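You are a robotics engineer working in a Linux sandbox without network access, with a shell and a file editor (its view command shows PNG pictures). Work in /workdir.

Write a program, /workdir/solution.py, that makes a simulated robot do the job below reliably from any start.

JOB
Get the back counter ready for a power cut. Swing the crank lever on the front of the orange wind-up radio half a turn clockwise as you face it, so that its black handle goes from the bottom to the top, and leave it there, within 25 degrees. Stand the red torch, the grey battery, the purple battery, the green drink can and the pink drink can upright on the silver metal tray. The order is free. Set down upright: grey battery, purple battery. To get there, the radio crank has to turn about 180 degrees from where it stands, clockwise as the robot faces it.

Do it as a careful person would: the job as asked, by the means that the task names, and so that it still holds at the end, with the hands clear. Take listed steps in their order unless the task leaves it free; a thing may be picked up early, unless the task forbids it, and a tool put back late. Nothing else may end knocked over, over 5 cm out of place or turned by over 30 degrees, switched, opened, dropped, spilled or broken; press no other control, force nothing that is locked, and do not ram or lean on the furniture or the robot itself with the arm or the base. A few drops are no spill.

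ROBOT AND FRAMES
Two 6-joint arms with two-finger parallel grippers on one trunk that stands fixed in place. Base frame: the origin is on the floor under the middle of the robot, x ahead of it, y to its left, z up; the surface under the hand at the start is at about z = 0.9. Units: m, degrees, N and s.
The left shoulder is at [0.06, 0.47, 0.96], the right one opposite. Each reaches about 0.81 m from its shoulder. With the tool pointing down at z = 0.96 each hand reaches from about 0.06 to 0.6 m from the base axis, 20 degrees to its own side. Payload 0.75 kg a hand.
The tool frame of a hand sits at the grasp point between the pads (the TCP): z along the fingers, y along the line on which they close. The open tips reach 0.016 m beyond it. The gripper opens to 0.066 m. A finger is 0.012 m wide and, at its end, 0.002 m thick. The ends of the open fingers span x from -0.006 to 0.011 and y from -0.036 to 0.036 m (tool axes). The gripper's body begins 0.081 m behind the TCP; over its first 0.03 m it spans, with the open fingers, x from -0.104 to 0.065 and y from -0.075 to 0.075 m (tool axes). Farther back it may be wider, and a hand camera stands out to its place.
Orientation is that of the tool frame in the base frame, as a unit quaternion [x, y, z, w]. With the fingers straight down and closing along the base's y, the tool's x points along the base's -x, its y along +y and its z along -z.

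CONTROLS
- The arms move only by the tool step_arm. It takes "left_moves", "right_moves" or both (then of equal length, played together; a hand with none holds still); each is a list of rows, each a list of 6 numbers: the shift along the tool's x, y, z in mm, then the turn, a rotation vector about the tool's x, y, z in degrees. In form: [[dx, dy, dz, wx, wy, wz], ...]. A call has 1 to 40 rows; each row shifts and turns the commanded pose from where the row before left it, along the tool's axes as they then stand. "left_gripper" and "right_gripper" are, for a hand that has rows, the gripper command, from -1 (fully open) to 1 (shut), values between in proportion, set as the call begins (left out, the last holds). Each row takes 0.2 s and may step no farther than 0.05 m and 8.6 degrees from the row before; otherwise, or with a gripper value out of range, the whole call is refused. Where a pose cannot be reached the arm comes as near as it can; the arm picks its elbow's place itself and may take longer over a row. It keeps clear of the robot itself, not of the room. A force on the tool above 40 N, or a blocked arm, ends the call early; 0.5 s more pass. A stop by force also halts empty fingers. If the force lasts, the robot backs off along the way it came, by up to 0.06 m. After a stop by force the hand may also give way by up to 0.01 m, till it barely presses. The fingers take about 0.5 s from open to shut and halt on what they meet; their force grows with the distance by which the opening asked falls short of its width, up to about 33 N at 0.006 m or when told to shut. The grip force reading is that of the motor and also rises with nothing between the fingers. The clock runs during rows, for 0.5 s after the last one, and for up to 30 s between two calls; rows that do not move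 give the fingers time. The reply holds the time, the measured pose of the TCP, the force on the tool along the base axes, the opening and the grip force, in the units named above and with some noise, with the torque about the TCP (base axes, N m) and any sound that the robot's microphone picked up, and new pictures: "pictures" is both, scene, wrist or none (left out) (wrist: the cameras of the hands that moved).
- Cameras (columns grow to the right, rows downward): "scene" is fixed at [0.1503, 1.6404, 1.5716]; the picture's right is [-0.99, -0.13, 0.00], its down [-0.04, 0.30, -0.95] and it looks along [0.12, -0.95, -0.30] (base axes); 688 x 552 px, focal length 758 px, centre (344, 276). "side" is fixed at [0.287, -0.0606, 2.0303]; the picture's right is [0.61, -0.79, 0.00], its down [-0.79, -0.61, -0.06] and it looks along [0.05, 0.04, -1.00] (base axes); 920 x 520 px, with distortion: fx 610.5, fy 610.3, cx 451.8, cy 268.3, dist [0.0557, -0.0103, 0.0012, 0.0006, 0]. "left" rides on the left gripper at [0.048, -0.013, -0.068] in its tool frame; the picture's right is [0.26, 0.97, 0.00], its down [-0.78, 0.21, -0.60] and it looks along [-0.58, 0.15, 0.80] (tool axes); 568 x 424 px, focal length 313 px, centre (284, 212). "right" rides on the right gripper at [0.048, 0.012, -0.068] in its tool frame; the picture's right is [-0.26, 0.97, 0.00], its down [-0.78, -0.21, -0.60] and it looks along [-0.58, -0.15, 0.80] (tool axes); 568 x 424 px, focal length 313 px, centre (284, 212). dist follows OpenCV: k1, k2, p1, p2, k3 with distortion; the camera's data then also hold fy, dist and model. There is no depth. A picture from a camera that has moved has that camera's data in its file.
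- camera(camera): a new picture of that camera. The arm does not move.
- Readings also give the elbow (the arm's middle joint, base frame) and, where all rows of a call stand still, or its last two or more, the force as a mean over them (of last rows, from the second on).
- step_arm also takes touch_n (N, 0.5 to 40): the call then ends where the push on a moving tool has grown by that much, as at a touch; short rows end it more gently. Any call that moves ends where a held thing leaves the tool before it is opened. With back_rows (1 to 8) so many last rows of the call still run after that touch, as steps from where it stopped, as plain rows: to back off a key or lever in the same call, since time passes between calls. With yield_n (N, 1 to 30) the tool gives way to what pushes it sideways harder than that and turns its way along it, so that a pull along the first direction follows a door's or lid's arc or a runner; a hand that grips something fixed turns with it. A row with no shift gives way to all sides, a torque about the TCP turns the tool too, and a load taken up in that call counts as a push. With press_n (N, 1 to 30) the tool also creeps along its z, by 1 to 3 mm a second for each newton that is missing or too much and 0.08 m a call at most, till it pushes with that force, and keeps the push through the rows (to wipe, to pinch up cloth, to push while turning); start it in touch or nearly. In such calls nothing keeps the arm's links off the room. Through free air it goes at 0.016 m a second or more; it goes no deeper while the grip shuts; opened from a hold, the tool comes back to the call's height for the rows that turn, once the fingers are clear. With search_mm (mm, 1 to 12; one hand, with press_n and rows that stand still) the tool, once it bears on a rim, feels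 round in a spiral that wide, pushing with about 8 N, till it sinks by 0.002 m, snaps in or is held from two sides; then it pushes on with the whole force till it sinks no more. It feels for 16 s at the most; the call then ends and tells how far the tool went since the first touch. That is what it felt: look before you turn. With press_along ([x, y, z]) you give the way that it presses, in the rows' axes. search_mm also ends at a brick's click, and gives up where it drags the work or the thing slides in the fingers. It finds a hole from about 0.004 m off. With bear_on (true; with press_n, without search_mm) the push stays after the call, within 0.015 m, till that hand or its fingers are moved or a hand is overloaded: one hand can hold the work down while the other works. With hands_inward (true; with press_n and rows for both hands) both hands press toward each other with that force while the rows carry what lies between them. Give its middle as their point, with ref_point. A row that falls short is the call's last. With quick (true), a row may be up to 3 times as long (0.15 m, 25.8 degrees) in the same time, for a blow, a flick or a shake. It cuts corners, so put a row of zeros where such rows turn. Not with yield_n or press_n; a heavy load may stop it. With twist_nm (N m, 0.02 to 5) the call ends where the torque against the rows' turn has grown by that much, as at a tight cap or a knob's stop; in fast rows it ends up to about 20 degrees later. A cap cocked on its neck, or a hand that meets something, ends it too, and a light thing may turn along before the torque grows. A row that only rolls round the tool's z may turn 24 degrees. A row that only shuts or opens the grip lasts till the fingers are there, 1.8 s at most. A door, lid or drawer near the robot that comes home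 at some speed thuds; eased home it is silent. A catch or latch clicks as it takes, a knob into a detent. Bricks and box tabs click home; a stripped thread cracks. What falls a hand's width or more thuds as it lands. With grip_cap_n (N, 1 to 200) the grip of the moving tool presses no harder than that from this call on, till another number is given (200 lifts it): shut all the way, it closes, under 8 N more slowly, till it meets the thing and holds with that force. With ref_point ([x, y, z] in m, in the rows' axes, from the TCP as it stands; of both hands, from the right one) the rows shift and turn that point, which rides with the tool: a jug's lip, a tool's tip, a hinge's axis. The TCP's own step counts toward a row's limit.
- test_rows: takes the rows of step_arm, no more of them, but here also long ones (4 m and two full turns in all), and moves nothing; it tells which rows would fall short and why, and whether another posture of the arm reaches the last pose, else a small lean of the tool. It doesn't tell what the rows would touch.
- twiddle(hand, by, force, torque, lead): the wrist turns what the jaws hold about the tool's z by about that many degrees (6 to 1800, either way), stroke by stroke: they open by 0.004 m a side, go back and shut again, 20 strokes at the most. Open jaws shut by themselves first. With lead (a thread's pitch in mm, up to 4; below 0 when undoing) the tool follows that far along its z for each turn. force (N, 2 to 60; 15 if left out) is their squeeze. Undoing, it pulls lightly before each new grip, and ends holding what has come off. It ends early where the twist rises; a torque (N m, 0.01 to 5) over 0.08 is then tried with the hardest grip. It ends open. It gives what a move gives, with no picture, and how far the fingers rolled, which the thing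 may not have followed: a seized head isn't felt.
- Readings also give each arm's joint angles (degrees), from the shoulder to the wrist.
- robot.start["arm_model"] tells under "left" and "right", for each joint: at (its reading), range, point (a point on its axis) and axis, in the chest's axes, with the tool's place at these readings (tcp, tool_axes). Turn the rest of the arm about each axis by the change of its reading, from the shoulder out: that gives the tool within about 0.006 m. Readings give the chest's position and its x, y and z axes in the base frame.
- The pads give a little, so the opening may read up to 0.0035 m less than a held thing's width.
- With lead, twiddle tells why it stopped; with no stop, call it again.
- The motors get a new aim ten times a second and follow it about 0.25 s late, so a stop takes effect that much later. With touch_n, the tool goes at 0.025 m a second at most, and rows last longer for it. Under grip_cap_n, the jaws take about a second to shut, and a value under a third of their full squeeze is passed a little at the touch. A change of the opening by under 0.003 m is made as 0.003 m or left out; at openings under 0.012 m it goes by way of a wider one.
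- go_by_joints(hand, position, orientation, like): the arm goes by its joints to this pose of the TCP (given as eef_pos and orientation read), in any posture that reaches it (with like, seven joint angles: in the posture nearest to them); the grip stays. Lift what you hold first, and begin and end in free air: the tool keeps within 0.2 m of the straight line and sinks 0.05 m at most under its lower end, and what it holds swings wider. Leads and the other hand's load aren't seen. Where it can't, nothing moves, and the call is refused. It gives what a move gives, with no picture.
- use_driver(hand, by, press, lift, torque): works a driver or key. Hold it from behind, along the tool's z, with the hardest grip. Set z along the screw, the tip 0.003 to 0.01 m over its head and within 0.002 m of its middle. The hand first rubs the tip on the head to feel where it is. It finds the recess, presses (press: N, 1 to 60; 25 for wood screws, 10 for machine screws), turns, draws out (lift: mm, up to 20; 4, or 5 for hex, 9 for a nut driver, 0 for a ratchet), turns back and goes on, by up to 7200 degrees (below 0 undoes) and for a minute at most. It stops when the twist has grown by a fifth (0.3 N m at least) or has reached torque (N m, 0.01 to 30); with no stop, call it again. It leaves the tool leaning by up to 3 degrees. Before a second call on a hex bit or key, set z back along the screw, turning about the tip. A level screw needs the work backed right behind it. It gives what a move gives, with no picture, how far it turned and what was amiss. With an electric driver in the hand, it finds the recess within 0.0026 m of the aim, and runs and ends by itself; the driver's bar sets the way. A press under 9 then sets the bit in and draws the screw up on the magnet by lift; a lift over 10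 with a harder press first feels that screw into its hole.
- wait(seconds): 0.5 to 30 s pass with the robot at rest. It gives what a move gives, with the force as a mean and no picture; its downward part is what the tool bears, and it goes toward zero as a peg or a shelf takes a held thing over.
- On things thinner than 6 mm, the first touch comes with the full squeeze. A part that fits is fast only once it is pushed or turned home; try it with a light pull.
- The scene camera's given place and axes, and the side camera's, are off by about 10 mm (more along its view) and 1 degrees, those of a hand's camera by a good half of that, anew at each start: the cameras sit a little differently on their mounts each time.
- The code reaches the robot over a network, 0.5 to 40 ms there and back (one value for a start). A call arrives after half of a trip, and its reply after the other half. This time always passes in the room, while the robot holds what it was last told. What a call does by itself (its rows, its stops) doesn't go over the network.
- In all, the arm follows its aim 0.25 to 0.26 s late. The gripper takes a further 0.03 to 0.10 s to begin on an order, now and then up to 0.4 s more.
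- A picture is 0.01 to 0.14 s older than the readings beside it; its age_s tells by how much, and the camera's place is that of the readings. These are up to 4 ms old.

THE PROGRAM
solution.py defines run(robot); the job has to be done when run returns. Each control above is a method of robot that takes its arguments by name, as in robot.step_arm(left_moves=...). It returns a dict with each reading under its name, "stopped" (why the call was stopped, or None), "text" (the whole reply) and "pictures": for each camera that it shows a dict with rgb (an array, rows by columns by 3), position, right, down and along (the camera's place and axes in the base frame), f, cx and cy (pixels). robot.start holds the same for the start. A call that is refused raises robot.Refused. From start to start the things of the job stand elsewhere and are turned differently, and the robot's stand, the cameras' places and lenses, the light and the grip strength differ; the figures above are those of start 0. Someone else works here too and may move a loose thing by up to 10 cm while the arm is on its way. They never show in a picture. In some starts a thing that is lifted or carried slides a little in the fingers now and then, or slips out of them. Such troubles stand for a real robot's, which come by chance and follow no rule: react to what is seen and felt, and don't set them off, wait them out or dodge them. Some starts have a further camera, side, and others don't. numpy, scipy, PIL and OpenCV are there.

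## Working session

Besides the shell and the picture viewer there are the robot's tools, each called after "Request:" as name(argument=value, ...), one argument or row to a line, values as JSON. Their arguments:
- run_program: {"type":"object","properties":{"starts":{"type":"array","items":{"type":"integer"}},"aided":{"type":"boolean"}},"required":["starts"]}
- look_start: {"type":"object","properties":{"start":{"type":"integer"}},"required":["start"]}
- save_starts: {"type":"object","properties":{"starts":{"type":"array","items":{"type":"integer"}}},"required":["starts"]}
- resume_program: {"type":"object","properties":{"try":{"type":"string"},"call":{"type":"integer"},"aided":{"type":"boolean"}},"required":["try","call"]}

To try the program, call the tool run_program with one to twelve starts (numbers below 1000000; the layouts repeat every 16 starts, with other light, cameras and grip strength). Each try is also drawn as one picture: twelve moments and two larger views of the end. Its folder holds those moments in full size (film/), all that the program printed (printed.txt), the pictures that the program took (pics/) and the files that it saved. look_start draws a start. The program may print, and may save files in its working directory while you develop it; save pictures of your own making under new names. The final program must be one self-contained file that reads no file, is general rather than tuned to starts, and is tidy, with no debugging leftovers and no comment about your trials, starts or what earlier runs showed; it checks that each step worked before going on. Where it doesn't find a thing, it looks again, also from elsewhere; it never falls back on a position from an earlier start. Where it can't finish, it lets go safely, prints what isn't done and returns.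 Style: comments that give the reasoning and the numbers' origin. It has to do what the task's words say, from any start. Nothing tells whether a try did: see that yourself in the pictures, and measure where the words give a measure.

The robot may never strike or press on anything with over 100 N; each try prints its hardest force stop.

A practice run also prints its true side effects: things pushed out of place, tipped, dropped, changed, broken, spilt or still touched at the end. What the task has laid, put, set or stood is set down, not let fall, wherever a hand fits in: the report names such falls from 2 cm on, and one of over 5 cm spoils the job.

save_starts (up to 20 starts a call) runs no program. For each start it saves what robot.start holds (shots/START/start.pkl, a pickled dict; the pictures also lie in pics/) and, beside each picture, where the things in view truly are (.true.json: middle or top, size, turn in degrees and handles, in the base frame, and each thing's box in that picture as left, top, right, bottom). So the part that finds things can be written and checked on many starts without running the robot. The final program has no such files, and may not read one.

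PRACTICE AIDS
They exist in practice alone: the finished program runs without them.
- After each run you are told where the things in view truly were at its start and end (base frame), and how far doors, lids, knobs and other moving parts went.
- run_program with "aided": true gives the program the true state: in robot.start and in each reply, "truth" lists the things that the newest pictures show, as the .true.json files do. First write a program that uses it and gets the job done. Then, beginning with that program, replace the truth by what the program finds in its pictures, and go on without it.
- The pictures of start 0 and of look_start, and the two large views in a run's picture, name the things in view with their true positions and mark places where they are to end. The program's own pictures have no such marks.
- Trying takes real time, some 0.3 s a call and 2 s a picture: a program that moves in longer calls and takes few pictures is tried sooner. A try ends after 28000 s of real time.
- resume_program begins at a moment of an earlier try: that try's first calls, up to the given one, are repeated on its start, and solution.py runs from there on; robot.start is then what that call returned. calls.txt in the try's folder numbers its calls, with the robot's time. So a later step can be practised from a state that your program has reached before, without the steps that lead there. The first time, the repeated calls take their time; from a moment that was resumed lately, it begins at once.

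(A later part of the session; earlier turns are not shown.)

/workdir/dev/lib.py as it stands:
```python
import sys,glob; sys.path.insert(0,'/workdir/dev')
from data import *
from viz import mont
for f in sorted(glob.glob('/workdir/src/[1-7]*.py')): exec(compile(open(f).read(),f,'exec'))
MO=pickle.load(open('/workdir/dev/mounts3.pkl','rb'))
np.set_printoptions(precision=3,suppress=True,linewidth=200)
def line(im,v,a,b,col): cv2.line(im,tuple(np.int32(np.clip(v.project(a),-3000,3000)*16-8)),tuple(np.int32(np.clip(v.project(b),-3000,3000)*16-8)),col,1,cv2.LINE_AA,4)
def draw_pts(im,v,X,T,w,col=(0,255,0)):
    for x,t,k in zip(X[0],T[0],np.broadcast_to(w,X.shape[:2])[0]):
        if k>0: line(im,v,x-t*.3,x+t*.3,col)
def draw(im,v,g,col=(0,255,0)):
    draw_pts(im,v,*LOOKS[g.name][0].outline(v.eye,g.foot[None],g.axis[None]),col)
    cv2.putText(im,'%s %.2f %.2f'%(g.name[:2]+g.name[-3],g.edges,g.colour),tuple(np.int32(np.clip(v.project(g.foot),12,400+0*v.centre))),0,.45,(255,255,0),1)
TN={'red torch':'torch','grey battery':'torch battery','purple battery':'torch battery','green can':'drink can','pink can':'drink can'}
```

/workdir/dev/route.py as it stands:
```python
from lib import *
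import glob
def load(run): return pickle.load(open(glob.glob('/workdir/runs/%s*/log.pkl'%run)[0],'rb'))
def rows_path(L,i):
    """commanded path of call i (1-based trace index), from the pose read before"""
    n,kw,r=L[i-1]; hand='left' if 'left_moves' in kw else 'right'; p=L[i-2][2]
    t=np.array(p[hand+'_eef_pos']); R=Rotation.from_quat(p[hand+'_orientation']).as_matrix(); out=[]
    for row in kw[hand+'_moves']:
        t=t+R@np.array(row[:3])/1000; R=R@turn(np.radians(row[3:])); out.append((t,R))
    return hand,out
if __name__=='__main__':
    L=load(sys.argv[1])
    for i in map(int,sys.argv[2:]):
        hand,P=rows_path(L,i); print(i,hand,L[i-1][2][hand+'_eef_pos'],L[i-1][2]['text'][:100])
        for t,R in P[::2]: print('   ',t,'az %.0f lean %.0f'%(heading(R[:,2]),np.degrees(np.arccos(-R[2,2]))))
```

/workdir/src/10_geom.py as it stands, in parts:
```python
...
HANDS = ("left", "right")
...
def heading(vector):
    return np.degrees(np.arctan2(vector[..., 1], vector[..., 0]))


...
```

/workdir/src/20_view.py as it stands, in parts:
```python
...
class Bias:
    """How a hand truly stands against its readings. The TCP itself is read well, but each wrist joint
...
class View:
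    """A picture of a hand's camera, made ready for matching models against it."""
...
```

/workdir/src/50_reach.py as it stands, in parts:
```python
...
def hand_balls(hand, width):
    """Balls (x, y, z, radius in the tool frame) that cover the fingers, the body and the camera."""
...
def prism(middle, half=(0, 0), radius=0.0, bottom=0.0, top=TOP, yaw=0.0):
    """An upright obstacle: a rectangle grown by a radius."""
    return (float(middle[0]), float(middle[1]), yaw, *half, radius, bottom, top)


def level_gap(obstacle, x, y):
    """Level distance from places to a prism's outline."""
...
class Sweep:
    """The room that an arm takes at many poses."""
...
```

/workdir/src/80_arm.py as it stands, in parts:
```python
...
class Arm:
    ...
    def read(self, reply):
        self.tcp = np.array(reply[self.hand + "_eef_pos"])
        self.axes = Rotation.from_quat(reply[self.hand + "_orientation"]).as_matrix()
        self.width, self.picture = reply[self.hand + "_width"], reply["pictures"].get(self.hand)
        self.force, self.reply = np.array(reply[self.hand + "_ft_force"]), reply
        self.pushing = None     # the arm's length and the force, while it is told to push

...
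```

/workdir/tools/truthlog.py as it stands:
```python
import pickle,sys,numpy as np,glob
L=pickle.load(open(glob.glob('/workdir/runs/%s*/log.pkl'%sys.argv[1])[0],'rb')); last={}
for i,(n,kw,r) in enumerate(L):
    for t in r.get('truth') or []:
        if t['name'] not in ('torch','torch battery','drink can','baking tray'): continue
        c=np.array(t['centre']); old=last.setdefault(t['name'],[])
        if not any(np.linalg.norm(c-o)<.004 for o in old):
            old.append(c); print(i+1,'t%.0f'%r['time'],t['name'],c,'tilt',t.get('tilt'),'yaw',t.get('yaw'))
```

```bash
cd /workdir/dev && cat > r2.py <<'E'
from route import *
L=load('022_start32'); hand,P=rows_path(L,125)
T=np.array([t+[.002,0,.008] for t,R in P]); poses=np.array([[*t,heading(R[:,2]),np.degrees(np.arccos(-R[2,2])),-6] for t,(_,R) in zip(T,P)])
S=Sweep(hand,poses,hand_balls(hand,.032)); ob=prism([.38,-.243],radius=.0265,top=1.05)
bottom,top=ob[6:]; level=level_gap(ob,S.x,S.y); over=S.z-top
g=np.sqrt(np.maximum(level,0)**2+np.maximum(over,0)**2)-S.radii
for p,x in zip(poses,g): print(p,'%.3f'%x.min(),x.argmin())
print(L[124][2]['text']); print(L[124][2]['right_joint angles'],L[123][2]['right_joint angles'])
E
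python r2.py; ls ../runs/022_start32/film ../runs/022_start32/pics | head -80; sed -n 120,128p ../runs/022_start32/calls.txt | cut -c1-200
```

```text
[ 0.313 -0.383  0.978 19.142 35.597 -6.   ] 0.102 18
[ 0.313 -0.376  0.975 19.645 34.938 -6.   ] 0.095 18
[ 0.313 -0.37   0.976 20.193 35.076 -6.   ] 0.090 18
[ 0.313 -0.363  0.977 20.784 35.332 -6.   ] 0.086 18
[ 0.313 -0.356  0.979 21.402 35.6   -6.   ] 0.082 18
[ 0.313 -0.348  0.98  22.048 35.879 -6.   ] 0.078 18
[ 0.312 -0.34   0.981 22.717 36.168 -6.   ] 0.074 18
[ 0.311 -0.332  0.983 23.404 36.465 -6.   ] 0.070 0
[ 0.31  -0.323  0.984 24.111 36.771 -6.   ] 0.065 0
[ 0.309 -0.314  0.986 24.831 37.082 -6.   ] 0.061 0
[ 0.307 -0.305  0.988 25.563 37.399 -6.   ] 0.058 0
[ 0.305 -0.296  0.989 26.306 37.721 -6.   ] 0.056 0
[ 0.303 -0.286  0.991 27.057 38.046 -6.   ] 0.053 1
[ 0.3   -0.277  0.993 27.813 38.374 -6.   ] 0.050 1
[ 0.301 -0.268  0.993 28.426 38.407 -6.   ] 0.043 1
[ 0.305 -0.258  0.992 28.907 38.162 -6.   ] 0.035 1
[ 0.31  -0.249  0.991 29.392 37.915 -6.   ] 0.027 1
[ 0.314 -0.239  0.989 29.881 37.666 -6.   ] 0.020 1
[ 0.318 -0.23   0.988 30.373 37.417 -6.   ] 0.015 1
[ 0.322 -0.22   0.987 30.867 37.166 -6.   ] 0.012 3
[ 0.326 -0.21   0.986 31.361 36.916 -6.   ] 0.010 7
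[ 0.33  -0.199  0.985 31.856 36.666 -6.   ] 0.006 7
[ 0.333 -0.189  0.984 32.35  36.416 -6.   ] 0.004 7
[ 0.336 -0.179  0.983 32.843 36.168 -6.   ] 0.005 9
[ 0.339 -0.168  0.982 33.333 35.921 -6.   ] 0.005 9
[ 0.342 -0.158  0.981 33.82  35.675 -6.   ] 0.007 11
[ 0.344 -0.147  0.98  34.303 35.432 -6.   ] 0.007 11
[ 0.346 -0.136  0.979 34.782 35.191 -6.   ] 0.010 11
[ 0.348 -0.126  0.978 35.255 34.954 -6.   ] 0.014 11
[ 0.35  -0.115  0.977 35.722 34.719 -6.   ] 0.018 13
[ 0.351 -0.105  0.976 36.183 34.488 -6.   ] 0.024 13
[ 0.352 -0.095  0.975 36.636 34.261 -6.   ] 0.031 13
[ 0.355 -0.085  0.975 37.368 34.15  -6.   ] 0.036 13
[ 0.362 -0.077  0.975 38.72  34.289 -6.   ] 0.039 13
[ 0.368 -0.07   0.975 40.046 34.425 -6.   ] 0.043 13
[ 0.374 -0.062  0.975 41.344 34.559 -6.   ] 0.049 13
[ 0.38  -0.055  0.975 42.611 34.689 -6.   ] 0.054 13
[ 0.386 -0.048  0.975 43.844 34.816 -6.   ] 0.061 13
[ 0.392 -0.041  0.975 45.042 34.939 -6.   ] 0.068 13
[ 0.397 -0.034  0.975 46.201 35.057 -6.   ] 0.075 13
time: 289.4
left_eef_pos: [0.1978, 0.3242, 1.2669]
left_orientation: [0.394, 0.913, -0.04, 0.094]
left_ft_force: [-2.8, 6.6, -15.3]
left_wrist_torque: [-0.33, -0.2, -0.08]
left_width: 0.0521
left_finger_force: 0.1
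left_joint angles: [46.6, -22.7, 0.0, 70.2, -0.1, 120.9, -0.1]
left_elbow: [0.0178, 0.5139, 1.26]
right_eef_pos: [0.3959, -0.0355, 0.977]
right_orientation: [-0.41, 0.859, 0.101, 0.29]
right_ft_force: [-11.7, -14.8, -5.1]
right_wrist_torque: [0.27, -0.25, 0.02]
right_width: 0.0321
right_finger_force: 17.4
right_joint angles: [54.3, 17.6, 0.0, 89.6, -9.3, 37.9, 8.8]
right_elbow: [0.146, -0.3502, 1.2281]
right joints allow a turn about the tool's z of: [160.0, -180.0]
chest position: [0.0001, 0.0, 0.96]
chest axes: [[1.0, 0.0, 0.0], [0.0, 1.0, 0.0], [0.0, 0.0, 1.0]]
[54.3, 17.6, 0.0, 89.6, -9.3, 37.9, 8.8] [17.5, -37.5, 0.0, 147.0, 1.3, 34.6, -6.9]
../runs/022_start32/film:
00_0s.png
01_40s.png
02_79s.png
03_103s.png
04_129s.png
05_163s.png
06_218s.png
07_276s.png
08_350s.png
09_444s.png
10_581s.png
11_712s.png

../runs/022_start32/pics:
000_left.json
000_left.png
000_right.json
000_right.png
000_scene.json
000_scene.png
000_side.json
000_side.png
002_left.json
002_left.png
004_left.json
004_left.png
005_left.json
005_left.png
008_right.json
008_right.png
009_right.json
009_right.png
011_right.json
011_right.png
016_left.json
016_left.png
020_right.json
020_right.png
025_left.json
025_left.png
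029_left.json
029_left.png
032_left.json
032_left.png
060_left.json
060_left.png
062_left.json
062_left.png
090_left.json
090_left.png
094_left.json
094_left.png
096_left.json
096_left.png
116_left.json
116_left.png
119_left.json
119_left.png
139_left.json
139_left.png
143_right.json
143_right.png
146_right.json
146_right.png
149_right.json
149_right.png
157_left.json
157_left.png
169_right.json
169_right.png
173_left.json
173_left.png
176_left.json
176_left.png
180_left.json
180_left.png
187_right.json
187_right.png
199_left.json
120 273.3 s step_arm
121 276.0 s step_arm
122 278.7 s step_arm
123 280.4 s step_arm
124 289.4 s step_arm
125 291.9 s step_arm
126 292.6 s step_arm
127 294.1 s step_arm
128 295.1 s step_arm
```

```bash
cd /workdir/dev && cat >> route.py <<'E'
def view_of(L,i,hand=None,bias=None):
    r=L[i-1][2]; hand=hand or [h for h in HANDS if h in r['pictures']][0]
    pose=np.array(r[hand+'_eef_pos']),Rotation.from_quat(r[hand+'_orientation']).as_matrix()
    return View(r['pictures'][hand],pose,r[hand+'_width'],bias or Bias(hand))
def shots(L): return [(i+1,h) for i,(n,k,r) in enumerate(L) for h in HANDS if h in r.get('pictures',{})]
E
cat > r3.py <<'E'
from route import *
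L=load('022_start43'); ims=[]
for i,h in shots(L):
    if 212<i<=220 or 10<i<16:
        v=view_of(L,i,h); ims+= [v.rgb.copy(), np.uint8(255*np.dstack([v.colours['grey']*v.free]*3))]; print(i,h)
ims=ims[-8:]
cv2.imwrite('/workdir/view/a.png',np.vstack([np.hstack(ims[k:k+4]) for k in (0,4)])[::,::,::-1])
E
python r3.py
```

```text
12 left
15 right
215 left
217 left
220 right
```

View /workdir/view/a.png

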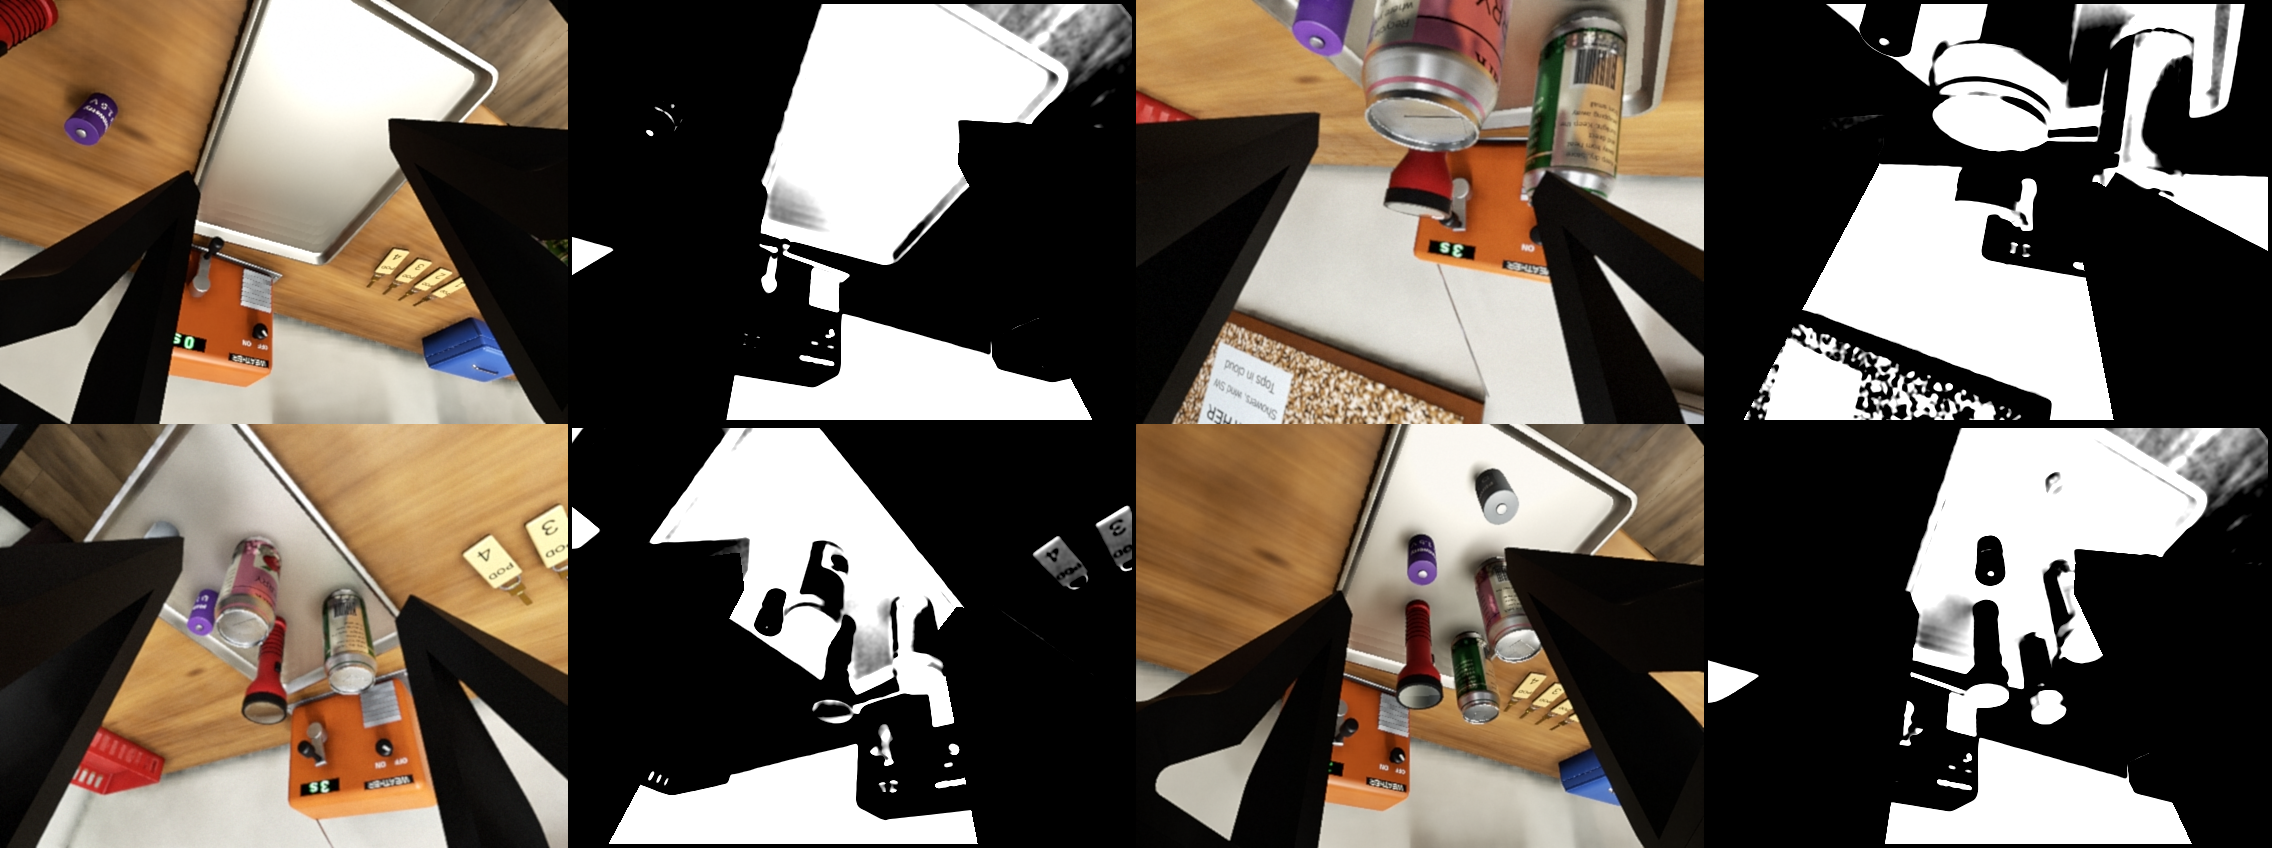

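```bash
cd /workdir && cat > tools/drops.py <<'E'
import pickle,sys,numpy as np,glob,re
for run in sys.argv[1:]:
  for d in sorted(glob.glob('/workdir/runs/%s*'%run)):
    L=pickle.load(open(d+'/log.pkl','rb')); tr=open(d+'/trace.txt').read().splitlines()
    for k,l in enumerate(tr):
        m=re.match(r'\[(\d+)\] contact \((.*)\)',l)
        if not m: continue
        i=int(m.group(1)); hand='left' if 'left_moves' in L[i-1][1] else 'right'
        def get(j):
            r=L[j-1][2]; p=r[hand+'_eef_pos']; T=[t for t in r.get('truth') or [] if t['name'] in('torch','torch battery','drink can')]
            return min(T,key=lambda t:np.hypot(t['centre'][0]-p[0],t['centre'][1]-p[1])) if T else None
        a,b=get(i),get(i+1)
        if not a: continue
        j=i
        while 'set_down' in ''.join(x for x in tr if x.startswith('[%d] '%j)): j-=1
        print(d[-11:],i,hand[0],a['name'][-7:],'contact',m.group(2),'drop %.0f'%(1000*(a['centre'][2]-b['centre'][2])),'tilt',a['tilt'],b['tilt'],'z',[round(1000*(L[x-1][2][hand+'_eef_pos'][2]-L[i-1][2][hand+'_eef_pos'][2]),1) for x in range(j,i+2)],'Fz',[round(L[x-1][2][hand+'_ft_force'][2]) for x in range(j,i+1)])
E
python tools/drops.py 021 022; sed -n 96,117p runs/022_start43/trace.txt | cut -c1-170; grep -B8 -A8 SETBACK runs/022_start4/trace.txt | cut -c1-170; python tools/truthlog.py 022_start4/ 2>/dev/null| head -30
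```

```text
021_start37 107 r torch contact 10.4 drop 0 tilt 1 0 z [25.8, 9.4, 5.1, 0.8, 0.2, 0.0, -4.0] Fz [-9, 7, 7, 7, 9, 11]
021_start37 130 l ink can contact 19.1 drop 0 tilt 1 0 z [21.8, 0.5, 0.1, 0.0, -1.5] Fz [-3, 5, 9, 8]
021_start37 158 r battery contact 9.1 drop 1 tilt 1 0 z [22.0, 16.7, 12.7, 9.3, 4.9, 1.2, 0.1, 0.0, -5.8] Fz [-3, 6, 6, 6, 5, 6, 7, 12]
021_start37 184 r battery contact 3.7 drop 0 tilt 0 0 z [33.5, 15.3, 11.7, 7.1, 3.6, 0.7, 0.1, 0.0, -7.0] Fz [-2, 6, 6, 6, 7, 8, 11, 16]
021_start37 211 l ink can contact 3.1 drop 0 tilt 0 0 z [35.8, 18.3, 14.0, 10.2, 6.1, 2.5, 0.1, 0.0, -1.3] Fz [-5, 4, 4, 4, 5, 5, 6, 8]
021_start39 110 l torch contact 0.8 drop 0 tilt 1 0 z [26.2, 19.1, 14.9, 12.6, 10.5, 7.5, 3.6, 0.8, 0.0, 0.0, -3.3] Fz [-2, 4, 5, 4, 6, 6, 4, 5, 6, 10]
021_start39 138 r battery contact -2.1 drop 0 tilt 0 0 z [39.5, 21.5, 18.0, 13.0, 8.9, 5.3, 1.0, 0.6, 0.0, -4.6] Fz [-3, 5, 5, 5, 4, 5, 5, 6, 7]
021_start39 164 l ink can contact 11.4 drop 1 tilt 4 0 z [24.7, 7.4, 4.0, -0.1, -0.2, 0.0, -3.0] Fz [-8, 4, 5, 5, 7, 9]
021_start39 188 r battery contact 10.9 drop 1 tilt 2 0 z [24.7, 9.9, 5.7, 2.2, 0.1, 0.0, -6.0] Fz [-3, 5, 5, 5, 8, 9]
021_start39 213 l ink can contact 5.1 drop 1 tilt 2 0 z [32.5, 13.5, 9.0, 5.7, 1.6, 0.1, 0.0, -2.3] Fz [-4, 4, 3, 3, 5, 7, 11]
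022_start32 134 r battery contact 2.8 drop 1 tilt 0 0 z [36.5, 16.4, 12.4, 8.8, 4.2, 1.2, 0.1, 0.0, -5.0] Fz [-5, 7, 7, 6, 6, 6, 8, 11]
022_start32 161 l ink can contact 1.9 drop 0 tilt 1 0 z [26.3, 15.7, 11.5, 8.1, 4.4, 0.2, -0.2, 0.0, -2.4] Fz [4, 3, 4, 4, 3, 3, 6, 9]
022_start32 265 r battery contact 5.5 drop 1 tilt 0 0 z [30.7, 15.5, 10.5, 7.0, 3.4, 0.2, 0.0, 0.0, -5.9] Fz [-4, 6, 5, 6, 6, 7, 9, 12]
022_start32 291 l ink can contact 3.6 drop 1 tilt 2 0 z [23.8, 15.7, 11.2, 8.1, 3.3, 0.1, -0.1, 0.0, -4.8] Fz [-9, 4, 3, 4, 4, 4, 10, 12]
/022_start4 111 l torch contact -2.7 drop 1 tilt 2 1 z [34.9, 24.9, 21.2, 17.3, 13.6, 9.2, 4.5, 1.6, 0.1, 0.0, 0.0] Fz [-1, 4, 5, 5, 4, 4, 5, 4, 6, 8]
/022_start4 149 r battery contact 7.4 drop 1 tilt 1 0 z [20.5, 12.6, 9.6, 4.7, 2.4, 0.2, 0.0, 0.1] Fz [-6, 4, 6, 5, 5, 8, 11]
/022_start4 172 r battery contact 5.2 drop 0 tilt 0 0 z [24.5, 15.0, 11.0, 6.5, 2.3, 0.3, 0.0, 0.2] Fz [-1, 4, 5, 6, 5, 9, 12]
/022_start4 197 l ink can contact 5.0 drop 0 tilt 1 0 z [31.2, 14.1, 10.1, 6.0, 1.9, -0.1, 0.0, -0.1] Fz [-7, 4, 3, 4, 4, 6, 8]
/022_start4 220 l ink can contact 3.0 drop 0 tilt 0 0 z [35.4, 13.8, 10.3, 6.4, 1.5, 0.2, 0.0, 0.3] Fz [-10, 4, 4, 4, 4, 5, 11]
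022_start42 108 r battery contact 9.1 drop 1 tilt 1 0 z [29.0, 9.6, 5.7, 1.0, 0.3, 0.0, -0.1] Fz [-3, 1, 6, 5, 6, 8]
022_start42 133 r torch contact 1.5 drop 0 tilt 2 1 z [34.7, 17.1, 13.4, 9.1, 5.3, 1.2, 0.0, 0.0, -0.8] Fz [-7, 4, 5, 5, 3, 5, 9, 10]
022_start42 156 r battery contact 5.3 drop 0 tilt 0 0 z [32.1, 14.4, 10.9, 5.6, 2.0, 0.0, 0.0, 0.0] Fz [0, 4, 4, 5, 6, 6, 7]
022_start42 184 l ink can contact 3.4 drop 0 tilt 1 0 z [36.9, 17.5, 13.2, 9.6, 5.6, 1.4, 0.0, 0.0, 0.3] Fz [-8, 4, 5, 4, 5, 4, 1, 6]
022_start42 210 l ink can contact 3.8 drop 0 tilt 0 0 z [37.2, 15.7, 12.3, 8.0, 3.4, 0.3, 0.1, 0.0, -2.4] Fz [-10, 3, 5, 5, 4, 5, 6, 9]
022_start43 112 r torch contact 2.0 drop 0 tilt 1 0 z [33.1, 18.9, 13.2, 9.5, 5.4, 1.1, 0.0, 0.0, 0.0] Fz [-5, 6, 5, 6, 6, 6, 8, 10]
022_start43 137 r battery contact 6.9 drop 1 tilt 1 0 z [29.7, 12.8, 8.6, 3.7, 0.2, -0.1, 0.0, -0.3] Fz [-4, 5, 5, 3, 6, 8, 10]
022_start43 160 l ink can contact 17.2 drop 14 tilt 0 0 z [12.1, 2.4, 0.9, 0.0, -0.2] Fz [1, 3, 3, 3]
022_start43 186 r battery contact 4.4 drop 1 tilt 0 0 z [32.0, 14.6, 10.2, 6.4, 2.9, 0.5, 0.0, -0.3] Fz [4, 6, 6, 6, 5, 6, 10]
022_start43 210 l ink can contact 5.5 drop 1 tilt 2 0 z [33.1, 14.0, 9.4, 5.3, 0.6, 0.1, 0.0, -0.2] Fz [-9, 4, 5, 3, 3, 6, 8]
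022_start43 240 l ink can contact 16.4 drop 1 tilt 0 4 z [22.1, 2.7, 0.1, 0.0, -0.2] Fz [-6, 4, 5, 5]
[73]    r swing_crank/look t184 (610 -56 1065.9) lag (-3.7 2.4 1.9) r0.4 F -20,-19,-7 w52.2 g0
[73] radio 0.65 141 (739.4 -67.1 985.0) handle (673.2 -35.6 1023.0) 139.3 (0.2 -8.6 -0.0) tilt [-0.6 -0.6  0.6] bias [-0.6  0.4 -0.6]
[74]    r swing_crank/take_handle t187 (613 -56 1039.7) lag (-0.1 0.8 6.7) r0.8 F 3,2,5 w52.2 g0 off (-0.3 0.6 0.5)
[75]    r take_handle/look t188 (613 -57 1039.7) lag (-0.1 0.7 6.7) r0.7 F 2,2,5 w52.2 g0
[75] radio 0.63 138 (743.3 -71.9 985.0) handle (678.0 -38.9 1025.9) 139.3 (5.0 -11.9 2.9) tilt [-0.5  2.2  0.5] bias [-0.6  0.4 -0.8]
[76]    r swing_crank/take_handle t190 (639 -50 1031.6) lag (-3.1 0.8 1.9) r0.3 F -16,-12,2 w52.2 g0 off (-2.3 1.5 0.8)
[77]    r take_handle/shift t193 (674 -40 1025.1) lag (-2.8 0.9 0.7) r0.3 F -18,-13,4 w52.2 g0 off (-2.2 1.5 -0.5)
[78]    r take_handle/fingers t197 (675 -39 1025.6) lag (-2.4 2.4 1.2) r0.3 F -9,-8,4 w24.6 g7
[79]    r swing_crank/wind t198 (673 -41 1023.4) lag (-1.9 4.2 -6.9) r1.1 F -0,-2,-1 w24.6 g7 ang 141 push 0 [ 18.  82. -13.] q [50. 51.]
[80]    r swing_crank/wind t199 (672 -42 1023.0) lag (-3.9 10.2 -10.0) r1.5 F 7,9,-1 w24.9 g8 ang 141 push 3 [ 17.  82. -13.] q [50. 51.]
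[81]    r swing_crank/wind t200 (672 -42 1022.7) lag (-5.8 15.8 -14.2) r2.1 F 19,18,-3 w24.6 g7 ang 142 push 5 [ 17.  82. -13.] q [50. 51.]
[82]    r swing_crank/wind t201 (672 -44 1023.4) lag (-8.2 19.4 -18.1) r2.5 F 10,15,-3 w24.3 g7 ang 142 push 7 [ 16.  82. -12.] q [50. 51.]
[83]    r swing_crank/wind t202 (673 -48 1024.2) lag (-9.8 21.3 -19.8) r2.7 F 14,19,-4 w24.0 g8 ang 144 push 9 [ 16.  81. -10.] q [49. 52.]
[84]    r swing_crank/wind t203 (674 -55 1025.1) lag (-10.3 21.4 -17.6) r2.6 F 16,22,-4 w22.5 g7 ang 149 push 10 [14. 81. -5.] q [49. 52.]
[85]    r swing_crank/wind t204 (674 -63 1023.3) lag (-10.7 21.7 -12.9) r2.6 F 8,15,-0 w19.5 g7 ang 159 push 9 [12. 81.  4.] q [49. 52.]
[85] SETBACK the crank's handle slipped out
[86]    r swing_crank/leave_handle t206 (673 -62 1021.6) lag (-1.0 0.6 -1.7) r0.6 F -14,-12,0 w17.4 g7
[87]    r leave_handle/fingers t207 (673 -62 1021.1) lag (-1.2 0.8 -2.2) r0.8 F -5,-5,-0 w51.6 g0
[88]    r swing_crank/leave_handle t210 (618 -74 1032.3) lag (3.6 2.5 -23.3) r2.0 F 18,15,-4 w51.6 g0 off (1.7 0.7 -10.5)
[89]    r withdraw/fingers t211 (618 -74 1032.9) lag (3.9 2.6 -22.7) r1.9 F 16,13,-5 w65.7 g0
[90]    r rise/shift t214 (618 -75 1089.1) lag (3.7 1.7 -28.7) r2.5 F -0,2,-8 w65.7 g0 off (1.6 -0.3 -10.8)
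[90] PLAN 1.27 ['crankr', 'red tor', 'grey br', 'purpler', 'green l', 'pink cl'] None None
[117]    l park/travel t276 (215 345 1271.1) lag (-3.5 0.4 0.7) r0.7 F -6,2,-15 w65.9 g0 off (-2.3 -0.6 1.1)
[118]    r preview/travel t281 (406 -298 1118.1) lag (-3.2 -1.0 -1.9) r0.7 F -13,-5,-8 w65.9 g0 off (-1.8 -0.3 -1.9)
[119]    r preview/look t282 (406 -298 1118.1) lag (-3.2 -1.0 -1.9) r0.7 F -12,-4,-9 w65.9 g0
[119] see purple battery 1.33 seen 1.00 rng 0.30 at (513.0 -241.4) err (-0.2 3.3) tilt 0 axis [-0.7 -0.5] bias [0.7 2.  0.2]
[119] PLAN 0.92 ['purpler', 'grey br', 'green l', 'pink cl'] [ 0.513 -0.241  0.94  -3.224 45.     0.   ] [ 0.533  0.026  0.94  46.374 45.     0.   ]
[120]    r move_thing/fingers t285 (407 -298 1118.4) lag (-2.1 -0.9 -1.6) r0.7 F -13,-5,-11 w53.8 g0
[121]    r move_thing/travel t289 (468 -241 987.8) lag (1.4 -1.6 2.8) r0.2 F 1,-1,5 w53.8 g0 off (0.4 -2.5 -1.7)
[122]    r move_thing/look t289 (468 -241 987.8) lag (1.4 -1.6 2.8) r0.2 F -0,0,5 w53.8 g0
[122] SETBACK the purple battery doesn't show where it was
[123]    r withdraw/fingers t292 (469 -241 988.0) lag (1.6 -1.6 3.0) r0.4 F 3,2,2 w65.9 g0
[124]    r rise/shift t295 (468 -239 1087.1) lag (2.0 1.1 -17.0) r2.2 F 1,-1,-9 w65.9 g0 off (0.3 -0.4 -4.4)
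[125]    r look_for/travel t299 (405 -295 1131.4) lag (-1.3 0.6 -0.9) r0.6 F -9,-2,-7 w65.9 g0 off (-0.8 0.9 1.4)
[126]    r look_for/look t299 (405 -295 1131.4) lag (-1.3 0.6 -0.9) r0.6 F -8,-3,-7 w65.9 g0
[127]    r look_for/travel t302 (412 -293 1179.4) lag (-0.4 -0.2 -0.0) r0.3 F -10,-5,-10 w65.9 g0 off (0.9 0.5 -0.6)
[128]    r look_for/look t303 (411 -293 1179.4) lag (-0.5 -0.2 -0.0) r0.3 F -10,-5,-9 w65.9 g0
[128] see purple battery 1.11 seen 1.00 rng 0.32 at (418.4 -268.0) err (-1.6 -1.0) tilt 0 axis [-0.3 -0.9] bias [0.4 2.1 0.9]
[128] PLAN 1.04 ['grey br', 'purpler', 'green l', 'pink cl'] [ 0.332 -0.251  0.94   8.836 45.     0.   ] [ 0.533  0.026  0.94  46.374 45.     0.   ]
```

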